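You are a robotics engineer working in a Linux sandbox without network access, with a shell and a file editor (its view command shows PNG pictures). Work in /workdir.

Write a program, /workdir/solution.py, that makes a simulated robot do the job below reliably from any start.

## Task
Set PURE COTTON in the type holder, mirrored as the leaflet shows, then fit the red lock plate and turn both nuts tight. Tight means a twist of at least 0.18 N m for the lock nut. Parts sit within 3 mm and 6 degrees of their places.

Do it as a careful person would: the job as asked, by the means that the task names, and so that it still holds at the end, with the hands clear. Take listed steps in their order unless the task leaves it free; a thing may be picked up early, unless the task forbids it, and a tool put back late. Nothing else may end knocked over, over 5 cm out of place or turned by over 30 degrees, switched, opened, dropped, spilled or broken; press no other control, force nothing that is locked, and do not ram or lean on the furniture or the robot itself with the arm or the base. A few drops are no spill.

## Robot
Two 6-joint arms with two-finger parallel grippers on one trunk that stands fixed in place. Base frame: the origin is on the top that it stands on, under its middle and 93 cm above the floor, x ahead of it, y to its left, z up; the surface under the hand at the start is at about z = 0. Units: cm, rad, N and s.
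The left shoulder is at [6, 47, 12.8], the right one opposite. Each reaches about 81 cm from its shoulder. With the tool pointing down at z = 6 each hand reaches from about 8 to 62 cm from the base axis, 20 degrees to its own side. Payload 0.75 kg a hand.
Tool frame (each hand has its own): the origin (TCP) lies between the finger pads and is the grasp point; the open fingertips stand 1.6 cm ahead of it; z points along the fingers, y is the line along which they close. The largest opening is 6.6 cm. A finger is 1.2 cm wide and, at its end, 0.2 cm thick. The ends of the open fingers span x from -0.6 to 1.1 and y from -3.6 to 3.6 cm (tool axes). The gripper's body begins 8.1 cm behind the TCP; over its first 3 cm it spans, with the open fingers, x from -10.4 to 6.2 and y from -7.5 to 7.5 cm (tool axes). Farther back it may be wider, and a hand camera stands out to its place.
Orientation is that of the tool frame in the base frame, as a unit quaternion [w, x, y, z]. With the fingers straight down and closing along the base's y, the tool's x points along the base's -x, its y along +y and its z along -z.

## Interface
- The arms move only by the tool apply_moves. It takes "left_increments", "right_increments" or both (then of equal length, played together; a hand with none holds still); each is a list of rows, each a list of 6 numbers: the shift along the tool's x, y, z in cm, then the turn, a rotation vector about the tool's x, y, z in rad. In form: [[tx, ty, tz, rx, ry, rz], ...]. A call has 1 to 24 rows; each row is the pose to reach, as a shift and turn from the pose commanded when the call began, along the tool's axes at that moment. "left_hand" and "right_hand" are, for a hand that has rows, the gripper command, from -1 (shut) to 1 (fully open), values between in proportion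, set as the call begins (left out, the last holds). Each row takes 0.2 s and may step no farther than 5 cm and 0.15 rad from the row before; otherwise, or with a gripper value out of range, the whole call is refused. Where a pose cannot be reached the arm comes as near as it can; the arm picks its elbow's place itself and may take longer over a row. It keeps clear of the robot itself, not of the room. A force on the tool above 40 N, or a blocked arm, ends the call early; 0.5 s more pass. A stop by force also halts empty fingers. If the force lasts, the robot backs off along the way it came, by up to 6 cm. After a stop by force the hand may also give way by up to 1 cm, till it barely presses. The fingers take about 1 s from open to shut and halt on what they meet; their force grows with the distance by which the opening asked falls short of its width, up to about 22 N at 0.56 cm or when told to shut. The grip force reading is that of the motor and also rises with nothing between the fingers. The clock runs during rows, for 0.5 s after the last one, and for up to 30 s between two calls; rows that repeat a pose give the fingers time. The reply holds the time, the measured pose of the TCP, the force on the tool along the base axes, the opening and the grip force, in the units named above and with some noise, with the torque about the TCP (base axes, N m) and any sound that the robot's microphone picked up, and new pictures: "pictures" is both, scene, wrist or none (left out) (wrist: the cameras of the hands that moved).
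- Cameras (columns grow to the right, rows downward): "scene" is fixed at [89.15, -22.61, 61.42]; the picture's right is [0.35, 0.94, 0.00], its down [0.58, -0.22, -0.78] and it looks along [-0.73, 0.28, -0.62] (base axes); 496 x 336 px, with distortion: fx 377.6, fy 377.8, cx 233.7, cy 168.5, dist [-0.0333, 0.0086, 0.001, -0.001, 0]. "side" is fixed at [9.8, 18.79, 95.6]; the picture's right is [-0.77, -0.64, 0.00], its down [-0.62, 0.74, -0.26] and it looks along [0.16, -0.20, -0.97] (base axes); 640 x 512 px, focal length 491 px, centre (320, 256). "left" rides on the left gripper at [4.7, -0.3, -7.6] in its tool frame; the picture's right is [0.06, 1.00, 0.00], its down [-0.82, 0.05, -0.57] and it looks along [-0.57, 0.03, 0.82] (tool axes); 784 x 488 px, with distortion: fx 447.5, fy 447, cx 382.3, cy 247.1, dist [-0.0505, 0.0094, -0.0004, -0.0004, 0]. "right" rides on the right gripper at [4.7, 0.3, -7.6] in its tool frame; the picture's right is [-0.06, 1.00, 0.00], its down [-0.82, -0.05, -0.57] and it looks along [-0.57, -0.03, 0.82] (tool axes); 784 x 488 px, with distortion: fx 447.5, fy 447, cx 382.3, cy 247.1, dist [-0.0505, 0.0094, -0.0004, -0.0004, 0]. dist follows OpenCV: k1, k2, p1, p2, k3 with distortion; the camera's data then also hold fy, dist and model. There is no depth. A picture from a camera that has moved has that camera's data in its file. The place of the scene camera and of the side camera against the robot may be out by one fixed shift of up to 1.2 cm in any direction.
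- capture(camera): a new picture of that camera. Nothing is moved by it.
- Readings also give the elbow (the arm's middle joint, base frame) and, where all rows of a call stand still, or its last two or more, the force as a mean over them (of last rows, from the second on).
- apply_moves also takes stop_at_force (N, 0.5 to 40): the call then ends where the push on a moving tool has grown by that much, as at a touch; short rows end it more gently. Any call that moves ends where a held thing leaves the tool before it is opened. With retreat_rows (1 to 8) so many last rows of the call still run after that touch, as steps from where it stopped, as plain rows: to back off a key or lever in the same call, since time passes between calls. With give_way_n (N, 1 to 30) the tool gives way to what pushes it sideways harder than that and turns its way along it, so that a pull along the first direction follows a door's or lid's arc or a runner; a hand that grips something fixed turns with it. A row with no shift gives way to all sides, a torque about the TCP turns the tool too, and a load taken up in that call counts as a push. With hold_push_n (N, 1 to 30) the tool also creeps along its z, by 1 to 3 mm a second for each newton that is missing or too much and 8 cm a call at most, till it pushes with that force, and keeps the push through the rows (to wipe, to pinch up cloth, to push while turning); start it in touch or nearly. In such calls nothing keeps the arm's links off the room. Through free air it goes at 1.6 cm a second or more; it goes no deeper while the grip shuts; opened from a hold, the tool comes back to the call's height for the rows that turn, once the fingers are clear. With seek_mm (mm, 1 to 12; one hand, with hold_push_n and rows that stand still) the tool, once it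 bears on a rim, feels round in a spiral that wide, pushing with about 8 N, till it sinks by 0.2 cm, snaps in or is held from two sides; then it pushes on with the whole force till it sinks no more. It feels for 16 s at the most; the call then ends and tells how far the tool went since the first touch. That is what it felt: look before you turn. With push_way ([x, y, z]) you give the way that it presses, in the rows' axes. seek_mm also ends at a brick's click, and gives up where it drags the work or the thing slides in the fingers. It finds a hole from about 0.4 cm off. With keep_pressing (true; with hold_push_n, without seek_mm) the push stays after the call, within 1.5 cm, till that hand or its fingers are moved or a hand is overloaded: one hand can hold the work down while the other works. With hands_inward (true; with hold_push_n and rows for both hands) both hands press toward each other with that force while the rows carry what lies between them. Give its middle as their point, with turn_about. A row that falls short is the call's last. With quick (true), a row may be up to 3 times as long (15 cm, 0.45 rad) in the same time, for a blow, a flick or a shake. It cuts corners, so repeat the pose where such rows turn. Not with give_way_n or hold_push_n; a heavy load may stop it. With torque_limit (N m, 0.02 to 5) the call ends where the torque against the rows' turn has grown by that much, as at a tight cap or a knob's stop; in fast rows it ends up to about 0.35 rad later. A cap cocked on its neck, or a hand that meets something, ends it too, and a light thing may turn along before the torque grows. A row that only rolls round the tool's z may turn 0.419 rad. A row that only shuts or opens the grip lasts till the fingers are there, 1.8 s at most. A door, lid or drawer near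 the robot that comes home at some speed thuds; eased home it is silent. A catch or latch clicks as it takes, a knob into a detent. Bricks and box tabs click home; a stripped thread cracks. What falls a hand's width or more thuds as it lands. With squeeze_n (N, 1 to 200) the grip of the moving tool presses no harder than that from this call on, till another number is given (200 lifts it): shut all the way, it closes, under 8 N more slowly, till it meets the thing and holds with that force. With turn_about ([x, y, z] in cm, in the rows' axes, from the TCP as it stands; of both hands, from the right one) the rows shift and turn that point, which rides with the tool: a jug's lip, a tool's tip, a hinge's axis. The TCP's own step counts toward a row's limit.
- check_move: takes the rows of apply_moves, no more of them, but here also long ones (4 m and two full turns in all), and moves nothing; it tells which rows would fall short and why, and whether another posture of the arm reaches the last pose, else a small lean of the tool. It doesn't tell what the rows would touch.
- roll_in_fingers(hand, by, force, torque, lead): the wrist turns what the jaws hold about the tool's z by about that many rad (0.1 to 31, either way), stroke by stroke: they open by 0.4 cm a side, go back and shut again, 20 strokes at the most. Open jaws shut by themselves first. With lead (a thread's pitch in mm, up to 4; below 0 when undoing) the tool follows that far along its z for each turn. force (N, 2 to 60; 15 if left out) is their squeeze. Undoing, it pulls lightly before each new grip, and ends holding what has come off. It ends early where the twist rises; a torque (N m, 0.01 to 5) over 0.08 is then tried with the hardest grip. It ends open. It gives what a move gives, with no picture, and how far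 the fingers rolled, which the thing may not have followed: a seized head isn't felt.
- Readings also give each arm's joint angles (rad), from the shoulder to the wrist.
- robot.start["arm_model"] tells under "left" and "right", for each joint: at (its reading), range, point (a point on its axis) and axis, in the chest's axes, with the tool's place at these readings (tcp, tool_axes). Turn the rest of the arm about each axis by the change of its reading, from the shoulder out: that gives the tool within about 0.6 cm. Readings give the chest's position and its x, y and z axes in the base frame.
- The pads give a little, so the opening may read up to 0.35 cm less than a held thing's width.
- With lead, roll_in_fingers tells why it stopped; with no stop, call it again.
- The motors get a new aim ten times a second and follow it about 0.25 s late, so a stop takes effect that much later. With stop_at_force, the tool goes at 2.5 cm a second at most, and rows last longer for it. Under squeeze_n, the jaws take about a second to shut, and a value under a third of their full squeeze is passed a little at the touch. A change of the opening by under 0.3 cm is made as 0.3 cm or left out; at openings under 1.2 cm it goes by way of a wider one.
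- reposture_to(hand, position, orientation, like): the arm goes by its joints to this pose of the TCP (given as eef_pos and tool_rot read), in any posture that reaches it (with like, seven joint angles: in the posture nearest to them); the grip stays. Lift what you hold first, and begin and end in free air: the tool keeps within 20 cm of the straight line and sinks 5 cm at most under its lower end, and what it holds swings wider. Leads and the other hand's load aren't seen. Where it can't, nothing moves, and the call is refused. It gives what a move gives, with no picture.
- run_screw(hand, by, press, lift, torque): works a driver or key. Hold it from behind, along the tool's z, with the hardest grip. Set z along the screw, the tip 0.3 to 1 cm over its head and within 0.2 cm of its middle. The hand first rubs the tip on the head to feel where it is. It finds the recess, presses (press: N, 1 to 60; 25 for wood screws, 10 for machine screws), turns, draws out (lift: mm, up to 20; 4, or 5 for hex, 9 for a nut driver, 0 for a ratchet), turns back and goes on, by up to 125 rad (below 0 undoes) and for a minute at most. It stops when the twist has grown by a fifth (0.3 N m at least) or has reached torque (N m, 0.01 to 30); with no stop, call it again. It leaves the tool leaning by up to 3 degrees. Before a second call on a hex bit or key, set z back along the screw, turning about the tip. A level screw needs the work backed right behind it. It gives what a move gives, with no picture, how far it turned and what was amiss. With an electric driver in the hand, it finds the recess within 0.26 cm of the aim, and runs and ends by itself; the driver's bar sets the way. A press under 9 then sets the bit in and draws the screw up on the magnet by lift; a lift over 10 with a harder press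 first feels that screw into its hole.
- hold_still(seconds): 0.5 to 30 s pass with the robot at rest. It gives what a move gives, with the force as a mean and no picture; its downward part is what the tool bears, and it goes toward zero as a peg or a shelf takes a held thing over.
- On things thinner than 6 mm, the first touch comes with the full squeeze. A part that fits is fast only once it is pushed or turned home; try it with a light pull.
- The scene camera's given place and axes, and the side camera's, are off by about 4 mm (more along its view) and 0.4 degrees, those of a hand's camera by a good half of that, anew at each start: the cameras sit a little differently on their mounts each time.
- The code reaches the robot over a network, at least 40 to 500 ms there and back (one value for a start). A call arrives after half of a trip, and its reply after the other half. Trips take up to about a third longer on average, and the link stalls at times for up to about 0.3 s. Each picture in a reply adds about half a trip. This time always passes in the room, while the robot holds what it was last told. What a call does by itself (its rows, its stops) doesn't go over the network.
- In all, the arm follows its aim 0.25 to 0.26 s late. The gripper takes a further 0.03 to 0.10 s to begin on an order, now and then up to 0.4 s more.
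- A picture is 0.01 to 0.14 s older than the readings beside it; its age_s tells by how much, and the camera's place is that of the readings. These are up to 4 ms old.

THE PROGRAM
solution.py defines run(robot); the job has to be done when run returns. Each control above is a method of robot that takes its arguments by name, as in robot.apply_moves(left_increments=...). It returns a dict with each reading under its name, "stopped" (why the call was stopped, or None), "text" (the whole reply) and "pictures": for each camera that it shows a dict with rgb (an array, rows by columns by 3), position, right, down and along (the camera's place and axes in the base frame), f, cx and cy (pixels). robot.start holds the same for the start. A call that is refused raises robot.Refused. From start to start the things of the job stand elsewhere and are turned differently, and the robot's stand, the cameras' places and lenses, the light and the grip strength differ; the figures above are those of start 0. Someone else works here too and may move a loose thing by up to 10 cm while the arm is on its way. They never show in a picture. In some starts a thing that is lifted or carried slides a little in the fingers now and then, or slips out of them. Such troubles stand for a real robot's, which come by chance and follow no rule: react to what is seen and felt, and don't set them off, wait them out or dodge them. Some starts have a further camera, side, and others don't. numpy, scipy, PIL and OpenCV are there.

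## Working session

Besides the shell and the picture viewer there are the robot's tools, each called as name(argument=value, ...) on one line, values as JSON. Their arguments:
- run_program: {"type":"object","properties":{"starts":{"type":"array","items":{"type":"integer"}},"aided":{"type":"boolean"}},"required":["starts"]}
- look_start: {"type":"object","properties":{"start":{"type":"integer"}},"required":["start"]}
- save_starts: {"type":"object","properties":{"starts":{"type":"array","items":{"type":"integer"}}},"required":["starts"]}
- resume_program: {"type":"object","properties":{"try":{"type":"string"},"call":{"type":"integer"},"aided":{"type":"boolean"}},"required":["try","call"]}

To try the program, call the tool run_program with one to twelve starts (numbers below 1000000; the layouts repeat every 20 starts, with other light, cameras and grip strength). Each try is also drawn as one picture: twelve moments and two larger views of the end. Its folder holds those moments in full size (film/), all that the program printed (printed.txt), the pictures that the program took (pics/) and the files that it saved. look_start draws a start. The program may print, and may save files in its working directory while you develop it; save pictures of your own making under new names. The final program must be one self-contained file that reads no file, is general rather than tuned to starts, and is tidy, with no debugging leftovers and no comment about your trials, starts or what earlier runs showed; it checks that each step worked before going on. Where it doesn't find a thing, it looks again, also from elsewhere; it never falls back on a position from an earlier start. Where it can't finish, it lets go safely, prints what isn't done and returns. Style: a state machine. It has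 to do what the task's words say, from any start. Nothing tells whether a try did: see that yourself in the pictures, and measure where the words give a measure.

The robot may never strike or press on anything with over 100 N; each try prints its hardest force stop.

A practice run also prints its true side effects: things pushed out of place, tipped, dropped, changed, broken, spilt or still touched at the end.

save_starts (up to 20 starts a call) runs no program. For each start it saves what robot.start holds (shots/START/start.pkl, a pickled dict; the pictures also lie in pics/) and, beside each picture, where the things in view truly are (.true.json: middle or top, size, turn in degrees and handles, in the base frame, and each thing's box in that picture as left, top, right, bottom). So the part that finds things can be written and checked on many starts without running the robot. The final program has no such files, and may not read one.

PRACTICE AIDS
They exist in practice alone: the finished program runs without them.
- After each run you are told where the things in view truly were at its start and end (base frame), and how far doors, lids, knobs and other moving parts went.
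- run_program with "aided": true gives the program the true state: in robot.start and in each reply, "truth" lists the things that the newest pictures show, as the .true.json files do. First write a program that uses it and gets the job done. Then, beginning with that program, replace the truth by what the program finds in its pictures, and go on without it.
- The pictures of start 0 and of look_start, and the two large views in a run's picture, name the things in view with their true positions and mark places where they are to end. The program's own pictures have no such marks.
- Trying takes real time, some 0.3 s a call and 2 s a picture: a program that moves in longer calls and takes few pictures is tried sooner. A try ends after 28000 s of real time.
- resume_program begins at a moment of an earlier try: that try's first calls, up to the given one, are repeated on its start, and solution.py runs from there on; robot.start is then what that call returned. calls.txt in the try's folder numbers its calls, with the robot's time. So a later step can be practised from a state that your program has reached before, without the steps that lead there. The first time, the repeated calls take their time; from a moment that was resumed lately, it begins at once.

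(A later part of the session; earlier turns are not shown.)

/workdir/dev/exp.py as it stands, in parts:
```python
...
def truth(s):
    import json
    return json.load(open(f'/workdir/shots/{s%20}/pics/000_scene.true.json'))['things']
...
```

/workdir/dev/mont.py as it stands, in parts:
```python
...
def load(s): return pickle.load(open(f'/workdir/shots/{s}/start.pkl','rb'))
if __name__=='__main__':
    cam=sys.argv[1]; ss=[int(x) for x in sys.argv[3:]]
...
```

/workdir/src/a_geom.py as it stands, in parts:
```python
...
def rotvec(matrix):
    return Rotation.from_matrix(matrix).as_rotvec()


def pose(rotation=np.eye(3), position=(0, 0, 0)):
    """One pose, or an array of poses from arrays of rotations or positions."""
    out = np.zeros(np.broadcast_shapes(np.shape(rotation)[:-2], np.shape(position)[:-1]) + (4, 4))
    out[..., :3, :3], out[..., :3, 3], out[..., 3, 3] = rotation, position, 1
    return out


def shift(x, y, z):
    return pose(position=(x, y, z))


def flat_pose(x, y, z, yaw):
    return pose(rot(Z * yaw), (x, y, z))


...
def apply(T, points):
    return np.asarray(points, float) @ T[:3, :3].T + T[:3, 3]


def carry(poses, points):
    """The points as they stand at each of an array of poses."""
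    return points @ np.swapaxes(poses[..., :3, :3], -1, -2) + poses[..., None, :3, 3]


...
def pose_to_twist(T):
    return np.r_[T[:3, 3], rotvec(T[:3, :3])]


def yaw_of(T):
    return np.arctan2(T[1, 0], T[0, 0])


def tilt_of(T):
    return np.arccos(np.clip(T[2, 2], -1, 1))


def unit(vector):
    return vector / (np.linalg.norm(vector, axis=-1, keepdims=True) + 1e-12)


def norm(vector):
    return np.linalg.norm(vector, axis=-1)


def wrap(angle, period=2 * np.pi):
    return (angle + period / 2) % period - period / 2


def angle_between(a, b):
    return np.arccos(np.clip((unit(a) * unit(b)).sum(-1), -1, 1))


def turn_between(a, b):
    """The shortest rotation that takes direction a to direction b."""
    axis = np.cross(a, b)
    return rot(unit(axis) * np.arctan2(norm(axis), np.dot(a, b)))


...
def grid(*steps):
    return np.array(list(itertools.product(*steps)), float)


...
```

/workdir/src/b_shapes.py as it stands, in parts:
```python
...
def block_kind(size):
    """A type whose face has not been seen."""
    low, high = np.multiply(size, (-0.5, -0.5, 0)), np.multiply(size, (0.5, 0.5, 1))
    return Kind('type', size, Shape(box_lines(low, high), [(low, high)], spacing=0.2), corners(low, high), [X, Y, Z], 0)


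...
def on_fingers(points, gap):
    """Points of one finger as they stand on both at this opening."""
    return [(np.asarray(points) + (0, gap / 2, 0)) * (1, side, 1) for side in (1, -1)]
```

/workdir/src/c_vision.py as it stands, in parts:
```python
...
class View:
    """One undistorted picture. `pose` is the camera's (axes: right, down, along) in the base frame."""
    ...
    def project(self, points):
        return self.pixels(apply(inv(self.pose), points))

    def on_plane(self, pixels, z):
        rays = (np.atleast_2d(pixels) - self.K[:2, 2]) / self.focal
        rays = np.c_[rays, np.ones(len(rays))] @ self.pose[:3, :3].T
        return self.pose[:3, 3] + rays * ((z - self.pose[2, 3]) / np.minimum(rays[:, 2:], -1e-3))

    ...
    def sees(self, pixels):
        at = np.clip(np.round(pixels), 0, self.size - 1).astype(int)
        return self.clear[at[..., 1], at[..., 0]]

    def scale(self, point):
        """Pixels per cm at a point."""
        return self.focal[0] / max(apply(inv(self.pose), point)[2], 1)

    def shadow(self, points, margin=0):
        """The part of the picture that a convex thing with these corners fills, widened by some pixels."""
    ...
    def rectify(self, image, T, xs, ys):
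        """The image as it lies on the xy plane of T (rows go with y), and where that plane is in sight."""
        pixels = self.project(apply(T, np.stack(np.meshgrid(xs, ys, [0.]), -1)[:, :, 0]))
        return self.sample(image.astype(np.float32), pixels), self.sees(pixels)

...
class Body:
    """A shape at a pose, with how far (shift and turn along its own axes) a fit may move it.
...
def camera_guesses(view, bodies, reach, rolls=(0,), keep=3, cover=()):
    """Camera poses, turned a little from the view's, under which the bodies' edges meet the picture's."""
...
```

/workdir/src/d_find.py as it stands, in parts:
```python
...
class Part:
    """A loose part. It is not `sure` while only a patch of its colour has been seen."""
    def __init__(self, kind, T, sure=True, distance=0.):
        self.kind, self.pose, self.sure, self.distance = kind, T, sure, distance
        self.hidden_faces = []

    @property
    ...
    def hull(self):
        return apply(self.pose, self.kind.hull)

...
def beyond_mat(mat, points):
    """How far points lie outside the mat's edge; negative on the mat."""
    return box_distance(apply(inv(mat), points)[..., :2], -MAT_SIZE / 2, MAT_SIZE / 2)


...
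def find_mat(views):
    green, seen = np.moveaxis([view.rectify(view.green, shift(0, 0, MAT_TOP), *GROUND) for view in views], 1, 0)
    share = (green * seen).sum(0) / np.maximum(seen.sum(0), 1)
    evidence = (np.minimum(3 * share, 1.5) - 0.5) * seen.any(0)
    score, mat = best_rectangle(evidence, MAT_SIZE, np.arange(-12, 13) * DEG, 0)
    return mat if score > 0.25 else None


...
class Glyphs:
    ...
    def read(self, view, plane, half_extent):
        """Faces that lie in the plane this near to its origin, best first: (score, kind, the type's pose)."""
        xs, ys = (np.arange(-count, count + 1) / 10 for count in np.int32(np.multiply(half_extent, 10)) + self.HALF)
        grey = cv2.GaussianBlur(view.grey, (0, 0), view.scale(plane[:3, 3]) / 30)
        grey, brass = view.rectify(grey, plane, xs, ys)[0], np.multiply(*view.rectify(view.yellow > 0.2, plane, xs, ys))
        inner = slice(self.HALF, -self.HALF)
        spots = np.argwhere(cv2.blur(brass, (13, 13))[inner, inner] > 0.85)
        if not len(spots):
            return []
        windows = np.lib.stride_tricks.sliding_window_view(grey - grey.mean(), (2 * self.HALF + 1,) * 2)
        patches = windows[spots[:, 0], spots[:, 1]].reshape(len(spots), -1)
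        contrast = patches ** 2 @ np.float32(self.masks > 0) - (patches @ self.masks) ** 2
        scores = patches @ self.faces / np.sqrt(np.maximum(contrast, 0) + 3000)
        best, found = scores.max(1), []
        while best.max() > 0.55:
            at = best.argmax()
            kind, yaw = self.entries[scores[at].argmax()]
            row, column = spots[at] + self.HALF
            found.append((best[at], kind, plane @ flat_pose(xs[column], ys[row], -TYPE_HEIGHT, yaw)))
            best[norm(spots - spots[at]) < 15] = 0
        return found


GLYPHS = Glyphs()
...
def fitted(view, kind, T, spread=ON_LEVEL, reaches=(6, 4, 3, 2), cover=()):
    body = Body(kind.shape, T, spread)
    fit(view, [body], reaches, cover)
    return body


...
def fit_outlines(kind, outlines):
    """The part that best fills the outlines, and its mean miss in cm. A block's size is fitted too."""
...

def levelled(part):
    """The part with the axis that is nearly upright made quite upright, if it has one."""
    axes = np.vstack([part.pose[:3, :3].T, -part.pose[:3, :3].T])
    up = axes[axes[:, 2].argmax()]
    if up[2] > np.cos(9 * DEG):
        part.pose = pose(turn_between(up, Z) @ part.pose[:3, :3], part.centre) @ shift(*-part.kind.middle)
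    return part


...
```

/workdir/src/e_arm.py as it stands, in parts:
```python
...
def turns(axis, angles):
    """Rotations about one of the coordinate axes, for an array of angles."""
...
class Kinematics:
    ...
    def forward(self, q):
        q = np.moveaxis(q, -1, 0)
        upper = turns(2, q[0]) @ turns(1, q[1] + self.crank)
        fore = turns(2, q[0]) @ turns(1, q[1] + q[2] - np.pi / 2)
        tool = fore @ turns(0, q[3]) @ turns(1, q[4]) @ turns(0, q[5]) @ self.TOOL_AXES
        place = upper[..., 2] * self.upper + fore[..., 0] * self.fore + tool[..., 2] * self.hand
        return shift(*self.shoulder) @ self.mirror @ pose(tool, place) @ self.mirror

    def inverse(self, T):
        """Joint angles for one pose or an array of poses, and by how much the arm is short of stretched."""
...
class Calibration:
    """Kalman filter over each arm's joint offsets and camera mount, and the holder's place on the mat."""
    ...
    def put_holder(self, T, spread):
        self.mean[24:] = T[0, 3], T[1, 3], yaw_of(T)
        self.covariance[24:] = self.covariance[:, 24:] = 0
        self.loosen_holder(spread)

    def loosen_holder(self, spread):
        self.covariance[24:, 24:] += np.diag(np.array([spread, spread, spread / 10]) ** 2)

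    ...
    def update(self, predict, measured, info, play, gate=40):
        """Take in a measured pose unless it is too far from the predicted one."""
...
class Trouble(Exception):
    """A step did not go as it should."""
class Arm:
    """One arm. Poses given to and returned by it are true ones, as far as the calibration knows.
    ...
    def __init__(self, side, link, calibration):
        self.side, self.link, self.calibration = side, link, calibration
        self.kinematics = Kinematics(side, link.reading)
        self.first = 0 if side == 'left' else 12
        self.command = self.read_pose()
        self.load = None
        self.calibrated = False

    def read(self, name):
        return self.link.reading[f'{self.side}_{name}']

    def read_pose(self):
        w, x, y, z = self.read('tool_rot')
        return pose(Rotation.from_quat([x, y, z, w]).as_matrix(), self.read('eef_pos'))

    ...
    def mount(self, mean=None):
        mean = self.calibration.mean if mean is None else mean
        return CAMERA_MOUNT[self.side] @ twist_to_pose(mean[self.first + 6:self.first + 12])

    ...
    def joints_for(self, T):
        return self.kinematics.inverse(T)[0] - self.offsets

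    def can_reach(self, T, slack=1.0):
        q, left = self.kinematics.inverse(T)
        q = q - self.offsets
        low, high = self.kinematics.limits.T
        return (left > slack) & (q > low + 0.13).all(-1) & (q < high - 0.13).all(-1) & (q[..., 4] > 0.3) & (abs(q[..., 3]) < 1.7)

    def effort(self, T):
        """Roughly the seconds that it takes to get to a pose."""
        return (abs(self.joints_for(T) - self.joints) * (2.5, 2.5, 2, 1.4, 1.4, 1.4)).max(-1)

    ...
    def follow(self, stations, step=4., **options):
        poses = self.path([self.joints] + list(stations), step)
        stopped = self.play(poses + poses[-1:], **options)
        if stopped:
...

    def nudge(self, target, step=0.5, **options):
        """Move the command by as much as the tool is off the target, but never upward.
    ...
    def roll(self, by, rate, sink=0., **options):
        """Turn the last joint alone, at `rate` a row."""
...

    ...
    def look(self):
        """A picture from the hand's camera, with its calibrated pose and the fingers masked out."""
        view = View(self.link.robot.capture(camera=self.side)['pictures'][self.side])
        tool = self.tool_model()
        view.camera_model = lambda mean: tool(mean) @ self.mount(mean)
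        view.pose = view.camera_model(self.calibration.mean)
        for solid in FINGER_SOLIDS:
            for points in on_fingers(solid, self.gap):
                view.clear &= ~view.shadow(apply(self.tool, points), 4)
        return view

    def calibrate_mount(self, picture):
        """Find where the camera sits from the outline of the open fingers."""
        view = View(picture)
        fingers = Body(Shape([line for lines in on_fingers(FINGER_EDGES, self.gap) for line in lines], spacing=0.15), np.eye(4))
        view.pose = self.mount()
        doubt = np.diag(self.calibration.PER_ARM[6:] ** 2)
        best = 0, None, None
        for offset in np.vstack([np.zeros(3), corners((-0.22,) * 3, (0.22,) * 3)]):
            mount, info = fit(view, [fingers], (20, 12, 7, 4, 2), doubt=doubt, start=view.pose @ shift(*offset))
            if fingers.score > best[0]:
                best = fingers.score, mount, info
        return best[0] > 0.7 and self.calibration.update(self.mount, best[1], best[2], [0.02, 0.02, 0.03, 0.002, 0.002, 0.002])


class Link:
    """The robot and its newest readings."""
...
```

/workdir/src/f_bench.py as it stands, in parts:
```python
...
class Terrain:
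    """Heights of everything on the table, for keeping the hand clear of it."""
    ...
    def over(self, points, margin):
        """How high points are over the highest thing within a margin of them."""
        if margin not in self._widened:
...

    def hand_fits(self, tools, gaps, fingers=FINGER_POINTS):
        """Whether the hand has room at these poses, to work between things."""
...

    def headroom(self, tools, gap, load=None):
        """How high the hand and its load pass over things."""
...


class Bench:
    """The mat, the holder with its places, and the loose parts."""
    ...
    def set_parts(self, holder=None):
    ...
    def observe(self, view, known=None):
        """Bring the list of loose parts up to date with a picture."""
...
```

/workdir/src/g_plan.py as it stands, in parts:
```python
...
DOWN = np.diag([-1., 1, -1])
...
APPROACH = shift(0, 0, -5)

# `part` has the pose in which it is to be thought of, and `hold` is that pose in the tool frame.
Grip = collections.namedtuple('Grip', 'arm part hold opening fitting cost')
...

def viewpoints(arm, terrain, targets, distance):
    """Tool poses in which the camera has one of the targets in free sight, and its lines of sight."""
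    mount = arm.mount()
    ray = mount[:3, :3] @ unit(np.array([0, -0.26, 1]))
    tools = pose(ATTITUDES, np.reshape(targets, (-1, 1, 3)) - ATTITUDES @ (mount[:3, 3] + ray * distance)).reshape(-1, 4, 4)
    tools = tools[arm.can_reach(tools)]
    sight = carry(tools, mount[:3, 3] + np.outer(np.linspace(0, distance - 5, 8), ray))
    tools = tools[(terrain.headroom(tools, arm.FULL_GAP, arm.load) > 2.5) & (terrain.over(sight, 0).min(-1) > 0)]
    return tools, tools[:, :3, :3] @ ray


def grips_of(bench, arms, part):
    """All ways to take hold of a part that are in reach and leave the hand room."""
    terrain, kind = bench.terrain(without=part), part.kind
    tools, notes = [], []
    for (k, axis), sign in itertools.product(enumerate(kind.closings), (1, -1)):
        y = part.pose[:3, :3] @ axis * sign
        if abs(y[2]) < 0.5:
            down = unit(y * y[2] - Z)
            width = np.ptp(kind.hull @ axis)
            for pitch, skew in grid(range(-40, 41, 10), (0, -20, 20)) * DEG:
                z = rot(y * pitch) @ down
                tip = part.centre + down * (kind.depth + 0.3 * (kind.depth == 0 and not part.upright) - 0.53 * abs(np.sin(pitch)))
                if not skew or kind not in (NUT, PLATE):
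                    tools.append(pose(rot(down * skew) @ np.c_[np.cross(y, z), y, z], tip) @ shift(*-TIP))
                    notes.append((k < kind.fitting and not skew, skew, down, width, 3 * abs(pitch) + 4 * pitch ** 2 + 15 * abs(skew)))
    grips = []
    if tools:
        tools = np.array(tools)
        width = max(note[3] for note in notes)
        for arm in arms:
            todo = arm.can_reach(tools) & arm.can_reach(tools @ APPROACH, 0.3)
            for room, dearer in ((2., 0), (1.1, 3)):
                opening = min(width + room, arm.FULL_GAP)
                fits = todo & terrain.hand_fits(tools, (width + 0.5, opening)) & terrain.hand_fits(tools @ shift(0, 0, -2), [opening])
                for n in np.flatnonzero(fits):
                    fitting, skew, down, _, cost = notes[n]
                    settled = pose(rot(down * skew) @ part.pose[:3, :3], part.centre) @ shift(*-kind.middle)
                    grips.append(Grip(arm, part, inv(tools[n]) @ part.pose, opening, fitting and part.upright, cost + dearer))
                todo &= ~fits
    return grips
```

```bash
cd /workdir; python3 - <<'EOF'
s=open('src/g_plan.py').read()
i=s.index("# `part` has the pose"); j=s.index("def viewpoints")
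s=s[:i]+'''# `tool` is the hand's pose in the part's frame before it shuts, `hold` the part's in the hand's afterward.
Grip = collections.namedtuple('Grip', 'arm part tool hold opening fitting cost')
# `spot` is where the part is let go: in the holder's frame if it goes to a `place`, else in the base frame.
Plan = collections.namedtuple('Plan', 'grip place spot cost')


'''+s[j:]
i=s.index("def grips_of")
s=s[:i]+'''def grips_of(bench, arms, part):
    """All ways to take hold of a part that are in reach and leave the hand room."""
    terrain, kind, grips = bench.terrain(without=part), part.kind, []
    depth = kind.depth if part.upright else max(kind.depth, 0.3 * (kind is not PLATE))
    for (k, axis), sign in itertools.product(enumerate(kind.closings), (1, -1)):
        y = part.pose[:3, :3] @ axis * sign
        if abs(y[2]) > 0.5:
            continue
        down, width = unit(y * y[2] - Z), np.ptp(kind.hull @ axis)
        pitch, skew = (grid(range(-40, 41, 10), [0] if kind in (NUT, PLATE) else [0, -20, 20]) * DEG).T
        z = Rotation.from_rotvec(np.outer(pitch, y)).apply(down)
        tips = part.centre + np.outer(depth - 0.53 * abs(np.sin(pitch)), down)
        square = pose(np.stack([np.cross(y, z), y + 0 * z, z], -1), tips) @ shift(*-TIP)
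        tools = pose(Rotation.from_rotvec(np.outer(skew, down)).as_matrix() @ square[:, :3, :3], tips) @ shift(*-TIP)
        costs = 3 * abs(pitch) + 4 * pitch ** 2 + 15 * abs(skew)
        for arm in arms:
            left = arm.can_reach(tools) & arm.can_reach(tools @ APPROACH, 0.3)
            for room, dearer in ((2., 0), (1.1, 3)):
                opening = min(width + room, arm.FULL_GAP)
                fits = left & terrain.hand_fits(tools, (width + 0.5, opening)) & terrain.hand_fits(tools @ shift(0, 0, -2), [opening])
                grips += [Grip(arm, part, inv(part.pose) @ tools[n], inv(square[n]) @ part.pose, opening,
                               part.upright and k < kind.fitting and not skew[n], costs[n] + dearer + 0.5 * arm.effort(tools[n]))
                          for n in np.flatnonzero(fits)]
                left &= ~fits & (skew == 0)
    return grips


def plan_fit(bench, grips, place):
    """The cheapest of these grips with which the part goes straight to its place."""
    plans = []
    for arm in {grip.arm for grip in grips if grip.fitting}:
        options = [(grip, place.pose @ turn) for grip in grips if grip.fitting and grip.arm is arm for turn in place.kind.turns]
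        tools = bench.holder @ np.array([spot for _, spot in options]) @ inv(np.array([grip.hold for grip, _ in options]))
        good = arm.can_reach(tools, 1.5) & arm.can_reach(shift(0, 0, 6) @ tools, 0.2)
        good &= bench.terrain().hand_fits(tools, [3], FINGER_POINTS[FINGER_POINTS[:, 2] < -1])
        costs = np.array([grip.cost for grip, _ in options]) + 0.3 * arm.effort(tools) + 3 * (~arm.can_reach(tools, 3))
        plans += [Plan(options[n][0], place, options[n][1], costs[n]) for n in np.flatnonzero(good)]
    return min(plans, key=lambda plan: plan.cost, default=None)


def ways_to_rest(part):
    """Attitudes for putting a part down: (as it is let go, as it comes to rest, cost).

    A part that is let go within 20 degrees of standing on a side falls onto that side.
    """
    R = part.pose[:3, :3]
    sides = [side for side in np.vstack([np.eye(3), -np.eye(3)]) if side[2] == 0]
    if part.kind is NUT:
        sides = [unit(R[2] * (1, 1, 0))]
    ups = [(Z, 0)] if R[2, 2] > -0.5 else []
    if R[2, 2] < 0.5:
        ups += [(side, 20) for side in sides if (R @ side)[2] > 0.5 or R[2, 2] <= -0.5]
    for up, cost in ups:
        turn = rotvec(turn_between(R @ up, Z))
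        for short in (0, 10 * DEG, 20 * DEG):
            if not short or short < norm(turn) - 20 * DEG:
                yield rot(turn - short * unit(turn)) @ R, rot(turn) @ R, cost + 8 * short


def can_go_on(bench, arms, part):
    """Whether a part that lay so could be set, or if it lies on its side, be stood up."""
    grips = grips_of(bench, arms, part)
    if part.upright:
        return plan_fit(bench, grips, next(p for p in bench.places if p.kind is part.kind and not p.filled)) is not None
    return tilt_of(part.pose) < 0.2 or any(grip.tool[2, 2] < -0.55 for grip in grips)


def plan_put(bench, arms, grips):
    """A grip and a free spot on the mat where the part lies better for what has to come next."""
    if not grips:
        return None
    part = grips[0].part
    terrain, kind = bench.terrain(without=part), part.kind
    radius = norm(kind.size[:2]) / 2
    spots = apply(bench.mat, grid(np.arange(-16, 16.1, 1.5), np.arange(-22.5, 23, 1.5), [MAT_TOP]))
    spots = spots[(terrain.over(spots, radius + 1.6) > -0.1) & (beyond_mat(bench.mat, spots) < -radius - 0.8)]
    nearness = 0.15 * norm(spots[:, :2] - (27, 0)) + 0.05 * norm(spots - part.centre)
    spots, nearness = spots[np.argsort(nearness)[:70]], np.sort(nearness)[:70]
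    yaws = turns(2, np.arange(0, 360, 20) * DEG)
    options = [(grip.cost + cost, grip, let_go, rest) for grip in grips for let_go, rest, cost in ways_to_rest(part)
               if (let_go @ grip.hold[:3, :3].T)[2, 2] < -np.cos(46 * DEG)]
    checks = 0
    for cost, grip, let_go, rest in sorted(options, key=lambda option: option[0])[:60]:
        def lying(R):
            lowest = ((kind.hull - kind.middle) @ R.T)[:, 2].min()
            return (pose(yaws @ R, spots[:, None] - Z * lowest) @ shift(*-kind.middle)).reshape(-1, 4, 4)

        tools = lying(let_go) @ inv(grip.hold)
        good = grip.arm.can_reach(tools, 2) & grip.arm.can_reach(shift(0, 0, 6) @ tools)
        good[good] = terrain.hand_fits(tools[good], (2.5, grip.opening))
        costs = np.repeat(nearness, len(yaws)) + 0.3 * grip.arm.effort(tools) + np.where(good, 0, np.inf)
        for _ in range(6):
            n = costs.argmin()
            if np.isinf(costs[n]) or checks > 60:
                break
            checks += 1
            there, part.pose = part.pose, lying(rest)[n]
            better = can_go_on(bench, arms, part)
            part.pose = there
            if better:
                return Plan(grip, None, lying(let_go)[n], cost + costs[n])
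            costs[n % len(yaws)::len(yaws)] += 5
            costs[n - n % len(yaws):][:len(yaws)] += 1


'''
open('src/g_plan.py','w').write(s)

s=open('src/d_find.py').read()
s=s.replace('''        self.kind, self.pose, self.sure, self.distance = kind, T, sure, distance
        self.hidden_faces = []
''','''        self.kind, self.pose, self.sure, self.distance = kind, T, sure, distance
''')
s=s.replace('''        grey, brass = view.rectify(grey, plane, xs, ys)[0], np.multiply(*view.rectify(view.yellow > 0.2, plane, xs, ys))
        inner = slice(self.HALF, -self.HALF)
        spots = np.argwhere(cv2.blur(brass, (13, 13))[inner, inner] > 0.85)
''','''        (grey, seen), (brass, _) = (view.rectify(image, plane, xs, ys) for image in (grey, view.yellow > 0.2))
        whole = cv2.erode(np.uint8(seen), cv2.getStructuringElement(cv2.MORPH_ELLIPSE, (19, 19))) > 0
        spots = np.argwhere(((cv2.blur(brass, (13, 13)) > 0.85) & whole)[self.HALF:-self.HALF, self.HALF:-self.HALF])
''')
i=s.index("def levelled"); 
s=s[:i]+'''def levelled(part, within=9 * DEG):
    """The part with the axis that is nearly upright made quite upright, if it has one."""
    axes = np.vstack([part.pose[:3, :3].T, -part.pose[:3, :3].T])
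    up = axes[axes[:, 2].argmax()]
    if up[2] > np.cos(within):
        part.pose = pose(turn_between(up, Z) @ part.pose[:3, :3], part.centre) @ shift(*-part.kind.middle)
    return part


def read_block(block, views, outward):
    """The type that a block is, if a view shows its face.

    Else it stays a block, whose face is taken to be on the side that was seen worst.
    """
    faces, guesses = [], []
    for k, sign in itertools.product(range(3), (1, -1)):
        normal, along = sign * np.eye(3)[k], np.eye(3)[k - 1]
        size = np.roll(block.kind.size, 1 - k)[[0, 2, 1]]
        plane = block.pose @ pose(np.c_[along, np.cross(normal, along), normal], block.kind.middle + normal * size[2] / 2)
        slants = [angle_between(plane[:3, 2], view.pose[:3, 3] - plane[:3, 3]) for view in views]
        likely = (min(slants) > 68 * DEG) + 0.5 * (plane[2, 2] > -0.8) + 0.2 * plane[:3, 2] @ outward
        guesses.append((likely, Part(block_kind(size), plane @ shift(0, 0, -size[2]))))
        for view, slant in zip(views, slants):
            for score, kind, T in GLYPHS.read(view, plane @ shift(0, 0, 0.08), (0.4, 0.4))[:1] if slant < 72 * DEG else []:
                askew = wrap(yaw_of(inv(plane) @ T), np.pi / 2)
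                if score > 0.68 and abs(askew) < 17 * DEG:
                    faces.append((score, Part(kind, T @ pose(rot(-Z * askew)))))
    return max(faces or guesses, key=lambda option: option[0])[1]


def identify(vague, outlines, outward):
    """What part, lying in any way, these outlines from different sides show; None if it is none."""
    part, miss = min((fit_outlines(kind, outlines) for kind in ([PLATE] if vague is PLATE else [BLOCK, NUT])), key=lambda r: r[1])
    views = [o.view for o in outlines]
    if miss > 0.11:
        return None
    if part.kind in (NUT, PLATE):
        flips = [pose(rot(axis * np.pi), part.kind.middle) @ shift(*-part.kind.middle) for axis in (0 * X, X, Y, Z)]
        options = [part.pose @ flip for flip in flips if (part.pose @ flip)[2, 2] >= 0]
        spread = np.array([0.2, 0.2, 0.2, 0.03, 0.03, 0.03])
        part.pose = max(options, key=lambda T: sum(fitted(view, part.kind, T, spread).score for view in views))
        return levelled(part)
    return read_block(levelled(part), views, outward) if 1.35 < part.kind.size.min() < part.kind.size.max() < 2.65 else None


def searched(view, part, spread, reach):
    """The best fit of a part that may have been shifted over its level by some pixels."""
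    bodies = []
    for camera in [view.pose] + camera_guesses(view, [Body(part.kind.shape, part.pose)], reach):
        moved = apply(view.pose @ inv(camera), part.centre)
        bodies.append(fitted(view, part.kind, shift(*view.on_plane(view.project(moved), part.centre[2])[0] - part.centre) @ part.pose, spread))
    return max(bodies, key=lambda body: body.score)


'''
open('src/d_find.py','w').write(s)

s=open('src/e_arm.py').read()
s=s.replace('''        for solid in FINGER_SOLIDS:
            for points in on_fingers(solid, self.gap):
                view.clear &= ~view.shadow(apply(self.tool, points), 4)
        return view
''','''        self.hide_fingers(view)
        return view

    def hide_fingers(self, view):
        for solid in FINGER_SOLIDS:
            for points in on_fingers(solid, self.gap):
                view.clear &= ~view.shadow(apply(view.pose @ inv(self.mount()), points), 4)

    def would_show(self, tools, points):
        """For each tool pose and each point, whether a type there would be seen well enough to be read."""
        cameras = tools @ self.mount()
        pixels = self.open_view.pixels(carry(inv(cameras), points))
        rays = cameras[:, None, :3, 3] - points
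        return self.open_view.sees(pixels) & (norm(rays) < 36) & (angle_between(rays, Z) < 42 * DEG)
''')
s=s.replace('''        view.pose = self.mount()
        doubt''','''        view.pose = self.mount()
        self.open_view = View(picture)
        self.hide_fingers(self.open_view)
        self.open_view.clear = cv2.distanceTransform(np.uint8(self.open_view.clear), cv2.DIST_L2, 3) > 32
        doubt''')
s=s.replace("        self.load = None\n        self.calibrated = False","        self.load = self.open_view = None\n        self.calibrated = False")
open('src/e_arm.py','w').write(s)
EOF
cat > src/h_job.py <<'EOF'
# ---------------------------------------------------------------- skills

class HolderLost(Trouble):
    """The holder is not where it was."""


class Skills:
    """Moving and looking with one arm at a time, while the other stays parked."""

    def __init__(self, robot):
        self.link, self.calibration = Link(robot), Calibration()
        self.arms = [Arm(side, self.link, self.calibration) for side in ('right', 'left')]
        self.arm = self.arms[0]
        self.bench = None

    def park(self, arm):
        side = np.sign(arm.kinematics.shoulder[1])
        self.travel(pose(rot(Z * side * -20 * DEG) @ DOWN, (27, 41 * side, 22)), arm=arm)

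    def use(self, arm):
        if arm is not self.arm:
            self.park(self.arm)
            self.arm = arm

    def travel(self, target, by_way_of=None, opening=None, arm=None):
        """Go to a pose over whatever is in the way, raising the shoulder as far as that takes."""
        arm = arm or self.arm
        terrain = self.bench.terrain()
        way = np.linspace(arm.joints, arm.joints_for(target if by_way_of is None else by_way_of), 30)
        raises = np.outer(np.arange(0, 0.6, 0.05), (0, -1, 0, 0, 0, 0))
        room = terrain.headroom(arm.kinematics.forward(way + raises[:, None] + arm.offsets), max(arm.gap, opening or 0), arm.load)
        needed = np.minimum(2.3, np.maximum(room[0, 0] + np.arange(30), 0) - 0.05)
        needed = np.minimum(needed, np.maximum(room[0, -1] + np.arange(30)[::-1], 0) - 0.05)
        up = raises[np.minimum((room - needed).min(1), 0).argmax()]
        stations = [way[0] + up, way[-1] + up] if up.any() else []
        stations += [way[-1]] + ([] if by_way_of is None else [arm.joints_for(target)])
        arm.follow(stations, opening=opening)

    def look_at(self, point, distance, bearing, slant, arms=None, earlier=()):
        """A picture of a point, taken as nearly as can be from that bearing and slant, unlike earlier ones."""
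        wanted = rot(Z * bearing) @ rot(Y * slant) @ -Z
        terrain, options = self.bench.terrain(), []
        for arm, farther in itertools.product(arms or [self.arm], (0, 6)):
            tools, rays = viewpoints(arm, terrain, point, distance + farther)
            costs = 14 * angle_between(rays, wanted) + arm.effort(tools) + 3 * angle_between(tools[:, :3, 2], -Z)
            costs += 0.5 * farther + 6 * (arm is not self.arm) + 30 * (angle_between(rays, -Z) > 58 * DEG)
            for view in earlier:
                costs += 40 * np.maximum(45 * DEG - angle_between(rays, point - view.pose[:3, 3]), 0)
            options += [(costs.min(), arm, tools[costs.argmin()])] if len(tools) else []
        if not options:
            raise Trouble('no viewpoint is in reach')
        _, arm, tool = min(options, key=lambda option: option[0])
        self.use(arm)
        self.travel(tool, opening=None if arm.load else arm.FULL_GAP)
        return arm.look()

    def bearing_of(self, point):
        """The direction from the working arm's shoulder to a point."""
        return np.arctan2(*(point - self.arm.kinematics.shoulder)[1::-1])

    def match_holder(self, view, cover=()):
        """Fit the holder's edges: (score, the camera's pose in the holder's frame, its information, its model)."""
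        calibration = self.calibration

        def model(mean):
            return inv(calibration.holder(mean)) @ view.camera_model(mean)

        doubt = calibration.doubt(model)
        spread = np.sqrt(np.diag(doubt))
        holder = Body(HOLDER, calibration.holder())
        cover = list(cover) + [Body(part.kind.shape, part.pose) for part in self.bench.set_parts()]
        reach = int(np.clip(2.5 * np.hypot(spread[:2].max() * view.scale(holder.pose[:3, 3]), spread[3:5].max() * view.focal[0]), 9, 66))
        rolls = np.arange(-int(70 * spread[5]), int(70 * spread[5]) + 1) * 2 * DEG
        best = 0, None, None, model
        for start in [view.pose] + camera_guesses(view, [holder], reach, rolls, 3, cover):
            camera, info = fit(view, [holder], (10, 7, 5, 3, 2, 2), cover, 3 * doubt, start)
            if holder.score > best[0] and holder.count > 40:
                best = holder.score, inv(holder.pose) @ camera, info, model
        return best

    def see_holder(self, view, cover=()):
        """The holder's pose as this picture has it, which cancels the arm's errors near here."""
        self.calibration.loosen_holder(0.25)
        score, camera, _, _ = self.match_holder(view, cover)
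        if score < 0.5:
            raise HolderLost('the holder is not where it was')
        holder = view.pose @ inv(camera)
        self.calibration.put_holder(holder, 0.05)
        return holder

    def see_load(self, view):
        """Find how the part sits between the fingers, where it may have slid or swung."""
        arm, load = self.arm, self.arm.load
        closing = abs(load.pose[1, :3])
        spread = np.r_[0.3 - 0.22 * closing, 0.02 + 0.1 * closing]
        best = None
        for swing, x, z in sorted(grid((0, -0.2, 0.2, -0.45, 0.45), (0, -0.35, 0.35), (0, -0.35, 0.4)), key=norm):
            start = pose(rot(Y * swing), TIP + (x, 0, z)) @ shift(*-TIP) @ load.pose
            body = Body(load.kind.shape, inv(arm.mount()) @ start, spread, held=True)
            fit(view, [body], (12, 7, 4, 2, 2))
            if best is None or body.score > best.score + 0.03:
                best = body
            if best.score > 0.7:
                break
        if best.score > 0.4:
            load.pose = arm.mount() @ best.pose
        return best

    def sight(self):
        """Look at the held part and the holder together; returns the holder's pose."""
        view = self.arm.look()
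        load = self.see_load(view)
        if load.score <= 0.4:
            raise Trouble(f'the {self.arm.load.kind.name} cannot be made out between the fingers')
        return self.see_holder(view, [load])

    def steer(self, target, within, rounds=4, step=0.6):
        """Bring the tool to a pose by small steps; returns by how much it is still off, along the base's axes."""
        arm = self.arm
        for _ in range(rounds):
            miss = arm.tool[:3, 3] - target[:3, 3]
            if norm(miss[:2]) < within and miss[2] < 0.15 and norm(rotvec(arm.tool[:3, :3].T @ target[:3, :3])) < 0.2 * within + 0.004:
                break
            arm.nudge(target, step)
        return arm.tool[:3, 3] - target[:3, 3]


# ---------------------------------------------------------------- the state machine

class Job(Skills):
    """Each state does one step and returns the next state."""

    def __init__(self, robot):
        super().__init__(robot)
        self.tries = collections.Counter()
        self.plan = self.doubtful = self.unseen = None
        self.rows_checked = False

    def run(self):
        state = self.prepare
        while state:
            try:
                state = state()
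            except (Trouble, self.link.robot.Refused) as trouble:
                print(f'{state.__name__}: {trouble}')
                self.bench.holder_known &= not isinstance(trouble, HolderLost)
                state = self.recover if self.may('recover', 30) else None
        self.finish()

    def may(self, what, limit):
        self.tries[what] += 1
        return self.tries[what] <= limit

    def prepare(self):
        """Find the hand cameras' mounts and the mat, and get one arm out of the way."""
        pictures = self.link.robot.start['pictures']
        for arm in self.arms:
            arm.calibrate_mount(pictures[arm.side])
        mat = find_mat([View(picture) for picture in pictures.values()])
        self.bench = Bench(shift(35, 0, 0) if mat is None else mat, self.calibration)
        self.park(self.arms[1])
        return self.find_holder

    def find_holder(self):
        """Look for the holder from above, and tell its two ends apart."""
        if not self.may('find holder', 8):
            return None
        bench, calibration = self.bench, self.calibration
        places = [(-4, -1), (3, 0), (-7, -9), (-7, 9), (7, -9), (7, 9)]
        for n, (x, y) in enumerate(places):
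            target = apply(bench.mat, (x, y, MAT_TOP))
            view = self.look_at(target, 33, self.bearing_of(target) - (n + self.tries['find holder'] - 1) % 3 * 0.7, 15 * DEG)
            rough = find_holder(view, bench.mat)
            if rough is not None:
                view = self.look_at(rough[:3, 3], 25, yaw_of(rough) + np.pi / 2 * np.sign(wrap(self.bearing_of(target) - yaw_of(rough))), 30 * DEG)
                rough = find_holder(view, bench.mat)
            if rough is not None:
                cover = [self.see_load(view)] if self.arm.load else []
                matches = []
                for turn in (0, np.pi):
                    calibration.put_holder(rough @ pose(rot(Z * turn)), 1.2)
                    matches.append((self.match_holder(view, cover), calibration.holder()))
                (score, camera, info, model), holder = max(matches, key=lambda match: match[0][0])
                calibration.put_holder(holder, 1.2 if self.arm.calibrated else 3)
                if score > 0.55 and calibration.update(model, camera, info, calibration.PLAY):
                    bench.holder_known = True
                    return self.choose
        return self.find_holder

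    def calibrate(self):
        """Learn the working arm's errors from pictures of the holder from several sides."""
        centre, good = self.bench.holder[:3, 3] + Z, 0
        for bearing, slant, distance in ((0, 40, 21), (70, 30, 22), (130, 40, 19), (-60, 45, 19), (-125, 28, 22), (30, 20, 25), (180, 35, 22)):
            view = self.look_at(centre, distance, self.bearing_of(centre) + bearing * DEG, slant * DEG)
            score, camera, info, model = self.match_holder(view)
            good += score > 0.6 and self.calibration.update(model, camera, info, self.calibration.PLAY)
            if good == 5:
                break
        if good < 4:
            raise HolderLost('the holder was not seen often enough')
        self.arm.calibrated = True
        return self.choose

    def survey(self):
        """Take pictures with the working arm of as much of the unseen ground as it can see well."""
        arm, bench = self.arm, self.bench
        rounds = self.tries['survey']
        terrain = bench.terrain()
        targets = apply(bench.mat, grid(np.linspace(-15, 15, 5), np.linspace(-21, 21, 6), [2.5])) + (rounds - 1) % 3
        tools, rays = viewpoints(arm, terrain, targets, 28 - 3 * ((rounds - 1) % 2))
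        tools = tools[angle_between(rays, -Z) < 28 * DEG]
        shows = arm.would_show(tools, self.unseen)
        last = all(other.surveyed == rounds or other is arm for other in self.arms)
        while True:
            gains = shows.sum(1) / (6 + arm.effort(tools))
            best = gains.argmax()
            if shows[best].sum() < (1 if last else 14):
                break
            self.travel(tools[best], opening=arm.FULL_GAP)
            self.survey_views.append(arm.look())
            self.unseen, shows = self.unseen[~shows[best]], shows[:, ~shows[best]]
        arm.surveyed = rounds
        if not last:
            self.use(next(other for other in self.arms if other is not arm))
            return self.choose
        mat = find_mat(self.survey_views)
        bench.mat = bench.mat if mat is None else mat
        for view in self.survey_views:
            bench.observe(view)
        self.unseen = None
        return self.choose

    def begin_survey(self):
        if not self.may('survey', 5):
            return None
        bench = self.bench
        spots = apply(bench.mat, grid(np.arange(-27.5, 19, 2), np.arange(-26, 35, 2), [2.5]))
        near = beyond_mat(bench.mat, spots) < 3.3 + 4 * (self.tries['survey'] - 1)
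        self.unseen, self.survey_views = spots[near & (Terrain(bench.mat, []).over(spots, 0.5) > 0)], []
        bench.parts, bench.foreign = [], []
        return self.survey

    def choose(self):
        if not self.bench.holder_known:
            return self.find_holder
        if not self.arm.calibrated:
            return self.calibrate
        if self.unseen is not None:
            return self.survey
        if not self.tries['survey']:
            return self.begin_survey
        return None

    def recover(self):
        return self.choose

    def finish(self):
        pass


def run(robot):
    Job(robot).run()
EOF
sed -i 's/        self.calibrated = False/        self.calibrated, self.surveyed = False, 0/' src/e_arm.py
cat > build.sh <<'EOF'
#!/bin/sh
# build.sh            -> final solution.py ;  build.sh dev [extra.py] -> with logging hooks
cd /workdir
cat src/*.py > solution.py
if [ "$1" = dev ]; then cat dev/hooks.py $2 >> solution.py; fi
python3 -m py_compile solution.py
EOF
chmod +x build.sh
cat > dev/hooks.py <<'EOF'


# ===== dev hooks =====
import pickle, time, traceback
np.set_printoptions(precision=2, suppress=True, linewidth=200)
LOG = {'views': [], 'job': None, 'truth': None, 'state': ''}
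def tw(T): return pose_to_twist(T) * [1, 1, 1, 57.3, 57.3, 57.3]
def now(): return LOG['job'].link.reading.get('time', 0)
def hook(cls, name, after=None, before=None):
    f = getattr(cls, name) if cls else globals()[name]
    def g(*a, **k):
        if before: before(*a, **k)
        r = f(*a, **k)
        if after: after(r, *a, **k)
        return r
    g.__name__ = name
    if cls: setattr(cls, name, g)
    else: globals()[name] = g
def desc(p): return f"{p.kind.name if p.sure else '?' + p.kind.name}@{p.centre}y{yaw_of(p.pose) / DEG:.0f}t{tilt_of(p.pose) / DEG:.0f}"
def _look(v, arm):
    j = LOG['job']; v.index = len(LOG['views'])
    LOG['views'].append(dict(jpg=cv2.imencode('.webp', v.rgb, [cv2.IMWRITE_WEBP_QUALITY, 97])[1], K=v.K, pose=v.pose, clear=np.packbits(v.clear), side=arm.side, gap=arm.gap, tool=arm.tool, mount=arm.mount(),
        q=arm.kinematics.inverse(arm.read_pose())[0], read=arm.read_pose(), state=LOG['state'], time=now(), load=arm.load and (arm.load.kind.name, arm.load.pose.copy()), mat=j.bench.mat, holder=j.bench.holder,
        cal=(j.calibration.mean.copy(), j.calibration.covariance.copy()), places=[(p.kind.name, p.pose.copy(), p.filled) for p in j.bench.places], parts=[(p.kind.name, p.pose.copy(), p.sure) for p in j.bench.parts]))
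    print(f'   look #{v.index} {arm.side} t={now():.0f}')
hook(Arm, 'look', _look)
def _match(r, s, view, cover=()):
    if r[1] is None: print('      holder none'); return
    H = view.pose @ inv(r[1]); LOG['views'][view.index]['seen_holder'] = H
    print(f'      holder {r[0]:.2f} off {tw(inv(s.calibration.holder()) @ H)} at {H[:2, 3]} {yaw_of(H) / DEG:.1f}')
hook(Skills, 'match_holder', _match)
def _load(b, s, view):
    LOG['views'][view.index]['seen_load'] = s.arm.load.pose.copy()
    print(f'      load {b.score:.2f} n{b.count} vs plan {tw(inv(s.plan.grip.hold) @ s.arm.mount() @ b.pose)} gap {s.arm.gap}')
hook(Skills, 'see_load', _load)
def _steer(r, s, target, within, *a, **k): print(f'      steer miss {r} rot {rotvec(s.arm.tool[:3, :3] @ target[:3, :3].T) / DEG} lag {s.arm.read_pose()[:3, 3] - s.arm.command[:3, 3]} F {s.arm.read("contact_force")} t={now():.0f}')
hook(Skills, 'steer', _steer)
def _call(r, s, name, **k):
    extra = [l for l in r['text'].split('\n') if not l.startswith(('left_', 'right_', 'chest', 'time', 'taken'))]
    if extra: print('      reply:', extra)
hook(Link, 'call', _call)
hook(None, 'fit_outlines', lambda r, kind, o: print(f'      outlines {kind.name} miss {r[1]:.3f} size {r[0].kind.size} {desc(r[0])} whole {[int(x.whole.sum()) for x in o]}'))
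hook(None, 'identify', lambda r, *a: print('      identify', r and desc(r)))
def _state(name):
    def before(s):
        LOG['state'] = name
        if name != 'choose': print(f'{name} t={now():.0f} cpu={time.process_time() - LOG["cpu"]:.0f} {s.arm.side}')
        if name in ('approach',): p = s.plan; print(f'   {p.grip.arm.side} {desc(p.grip.part)} -> {"place" if p.place else "aside " + str(p.spot[:3, 3]) + " tilt %.0f" % (tilt_of(p.spot) / DEG)} tooltilt {angle_between((p.grip.part.pose @ p.grip.tool)[:3, 2], -Z) / DEG:.0f} open {p.grip.opening:.1f} cost {p.cost:.1f}')
        if name == 'inspect': print('  ', desc(s.doubtful))
    def after(r, s):
        if name == 'survey' and s.unseen is None: print('   mat', s.bench.mat[:2, 3], yaw_of(s.bench.mat) / DEG, 'parts', len(s.bench.parts)); [print('     ', desc(p)) for p in s.bench.parts]
    hook(Job, name, after, before)
for n in ('find_holder', 'calibrate', 'survey', 'choose', 'inspect', 'approach', 'pick', 'put_aside', 'set_part', 'release', 'check_rows', 'tighten', 'recover', 'finish', 'check_all'):
    if hasattr(Job, n): _state(n)
def run(robot):
    LOG['cpu'] = time.process_time()
    LOG['job'] = job = Job(robot)
    try: job.run()
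    except Exception: traceback.print_exc(file=__import__('sys').stdout)
    finally: pickle.dump(LOG['views'], open('views.pkl', 'wb'))
EOF
./build.sh dev; cat > dev/t22.py <<'EOF'
from exp import *
# offline planner test on true layouts
def world(s):
    st=load(s); robot=type('R',(),{'start':st}); j=Job(robot); T=truth(s)
    m=find_mat([View(p) for p in st['pictures'].values()]); m=shift(32.3,-4.3,0) if m[0,3]<35 else shift(37.5,.5,0)
    j.bench=b=Bench(m,j.calibration); h=T[0]; j.calibration.put_holder(flat_pose(*h['centre'][:2],0,h['yaw']*DEG),.1); b.holder_known=True
    for t in T[1:]:
        k=kind(t['name']); c=np.array(t['centre']); R=rot(Z*t['yaw']*DEG)
        if t['tilt']>3:
            out=unit(np.array([beyond_mat(m,c+d*.1)-beyond_mat(m,c) for d in(X,Y)]+[0]))
            opts=[R@rot(ax*sg*t['tilt']*DEG) for ax in(X,Y) for sg in(1,-1)]; R=max(opts,key=lambda r:r[:,2]@out)
        else: c[2]=MAT_TOP+k.middle[2]
        b.parts.append(Part(k,pose(R,c)@shift(*-k.middle)))
    return j
if __name__=='__main__':
  for s in range(20):
    j=world(s); b=j.bench; out=[]; t0=time.time()
    for place in b.places:
        p=next(p for p in b.parts if p.kind is place.kind); txt=p.kind.name[:1] if p.kind not in(NUT,PLATE) else p.kind.name[5:]
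        for step in range(4):
            g=grips_of(b,j.arms,p); plan=plan_fit(b,g,place)
            if plan: txt+=f":{plan.grip.arm.side[0]}{angle_between((p.pose@plan.grip.tool)[:3,2],-Z)/DEG:.0f}"; break
            plan=plan_put(b,j.arms,g)
            if not plan: txt+=f':FAIL({len(g)})'; break
            txt+=f":put{plan.grip.arm.side[0]}{angle_between((p.pose@plan.grip.tool)[:3,2],-Z)/DEG:.0f}/{angle_between((plan.spot@inv(plan.grip.hold))[:3,2],-Z)/DEG:.0f}"
            p.pose=plan.spot; levelled(p,.7); p.pose[2,3]+=MAT_TOP-p.hull[:,2].min()
        b.parts.remove(p); place.filled=True; out.append(txt)
    print(s,'%.0fs'%(time.time()-t0),' '.join(out))
EOF
cd dev; python3 t22.py
```

```text
0 3s d:putl30/40:r0 E:r0 R:putl20/20:putl30/40:r0 U:r0 P:putl0/0:l0 d:r0 N:r20 O:l20 T:r0 T:l20 O:r0 C:r0 plate:l10 nut:r0 nut:r0
1 3s d:l10 E:r20 R:putr30/40:l0 U:r10 P:r0 d:l10 N:l10 O:r10 T:putr30/30:l0 T:l0 O:r0 C:l0 plate:r20 nut:r0 nut:r0
2 2s d:r0 E:r0 R:r0 U:r0 P:l30 d:r0 N:r10 O:l0 T:r10 T:r0 O:r0 C:l0 plate:l0 nut:l0 nut:l10
3 3s d:r30 E:l10 R:r20 U:r20 P:r10 d:r10 N:r40 O:l0 T:putr30/40:l0 T:putl30/40:l0 O:l30 C:l20 plate:l0 nut:r0 nut:putr22/29:l0
4 3s d:l0 E:putr0/0:putr30/40:l0 R:l0 U:r10 P:r0 d:r0 N:r20 O:l10 T:l0 T:l0 O:r0 C:r0 plate:putl19/0:l20 nut:r0 nut:r0
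5 3s d:putl20/20:l0 E:r0 R:l0 U:r0 P:l10 d:r0 N:r0 O:putl30/40:r0 T:r0 T:l0 O:l0 C:l10 plate:r10 nut:l30 nut:r10
6 3s d:l10 E:r10 R:l20 U:r0 P:putr30/30:putl30/40:r0 d:r0 N:putr30/40:l0 O:l10 T:r0 T:l20 O:r20 C:r0 plate:putl0/0:r0 nut:l40 nut:l30
7 3s d:l0 E:putr0/0:putl30/40:r0 R:putl40/40:l0 U:r0 P:l10 d:r0 N:r0 O:r0 T:r0 T:l10 O:l0 C:putl0/0:l10 plate:r20 nut:r0 nut:r10
8 4s d:r0 E:r10 R:l0 U:putl30/40:l0 P:r0 d:putr40/40:r0 N:r0 O:l0 T:r0 T:l10 O:putr30/30:putl30/40:r0 C:putl30/40:r0 plate:r10 nut:r0 nut:r0
9 3s d:l0 E:l0 R:putl20/20:putl30/40:l0 U:r10 P:putl30/40:l0 d:r0 N:l0 O:l0 T:r10 T:putr30/30:l0 O:r0 C:l0 plate:l30 nut:l20 nut:r0
10 2s d:r0 E:r0 R:l0 U:r0 P:l10 d:r0 N:r0 O:l0 T:r0 T:l0 O:r0 C:l10 plate:r10 nut:r0 nut:r0
11 4s d:l0 E:putr0/0:l0 R:l10 U:putr20/20:putl40/40:l0 P:r0 d:r0 N:putr20/20:putr30/40:l0 O:r0 T:r0 T:l20 O:r0 C:l0 plate:putl10/10:r20 nut:l10 nut:l10
12 3s d:l0 E:r20 R:l0 U:r10 P:r0 d:r0 N:l40 O:putl30/40:l0 T:r10 T:l0 O:r0 C:l0 plate:putl0/0:l30 nut:l20 nut:r0
13 3s d:l0 E:r0 R:r10 U:r0 P:r0 d:putr10/10:putl30/40:l0 N:r10 O:l10 T:r0 T:l0 O:r0 C:l10 plate:r20 nut:r0 nut:l20
14 3s d:putl30/40:r0 E:r0 R:putl40/40:r0 U:l0 P:r20 d:r0 N:putr10/10:putr30/40:r0 O:l0 T:r0 T:l0 O:r10 C:l10 plate:r10 nut:l10 nut:l20
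15 2s d:l20 E:r0 R:l0 U:l0 P:r0 d:r0 N:r0 O:l0 T:r0 T:l0 O:r0 C:putl40/40:r0 plate:r20 nut:r0 nut:r0
16 2s d:l0 E:l0 R:r20 U:r10 P:l0 d:r0 N:putr30/40:l0 O:l0 T:r10 T:l10 O:r0 C:l0 plate:l30 nut:l20 nut:r10
17 4s d:r0 E:l0 R:l0 U:putr0/0:putl30/40:l0 P:putl30/40:l0 d:r0 N:r0 O:l0 T:putr0/0:putl30/40:l0 T:l0 O:l0 C:l0 plate:l10 nut:r20 nut:r0
18 3s d:l20 E:r0 R:putl30/40:r0 U:r0 P:putr30/40:r0 d:r0 N:r0 O:r0 T:r30 T:l20 O:r0 C:putl0/0:l10 plate:l10 nut:l0 nut:l0
19 3s d:r20 E:r0 R:r0 U:r0 P:r0 d:r10 N:l20 O:putr0/0:putr30/40:l0 T:r0 T:l0 O:r0 C:r0 plate:FAIL(0) nut:r0 nut:r0
```

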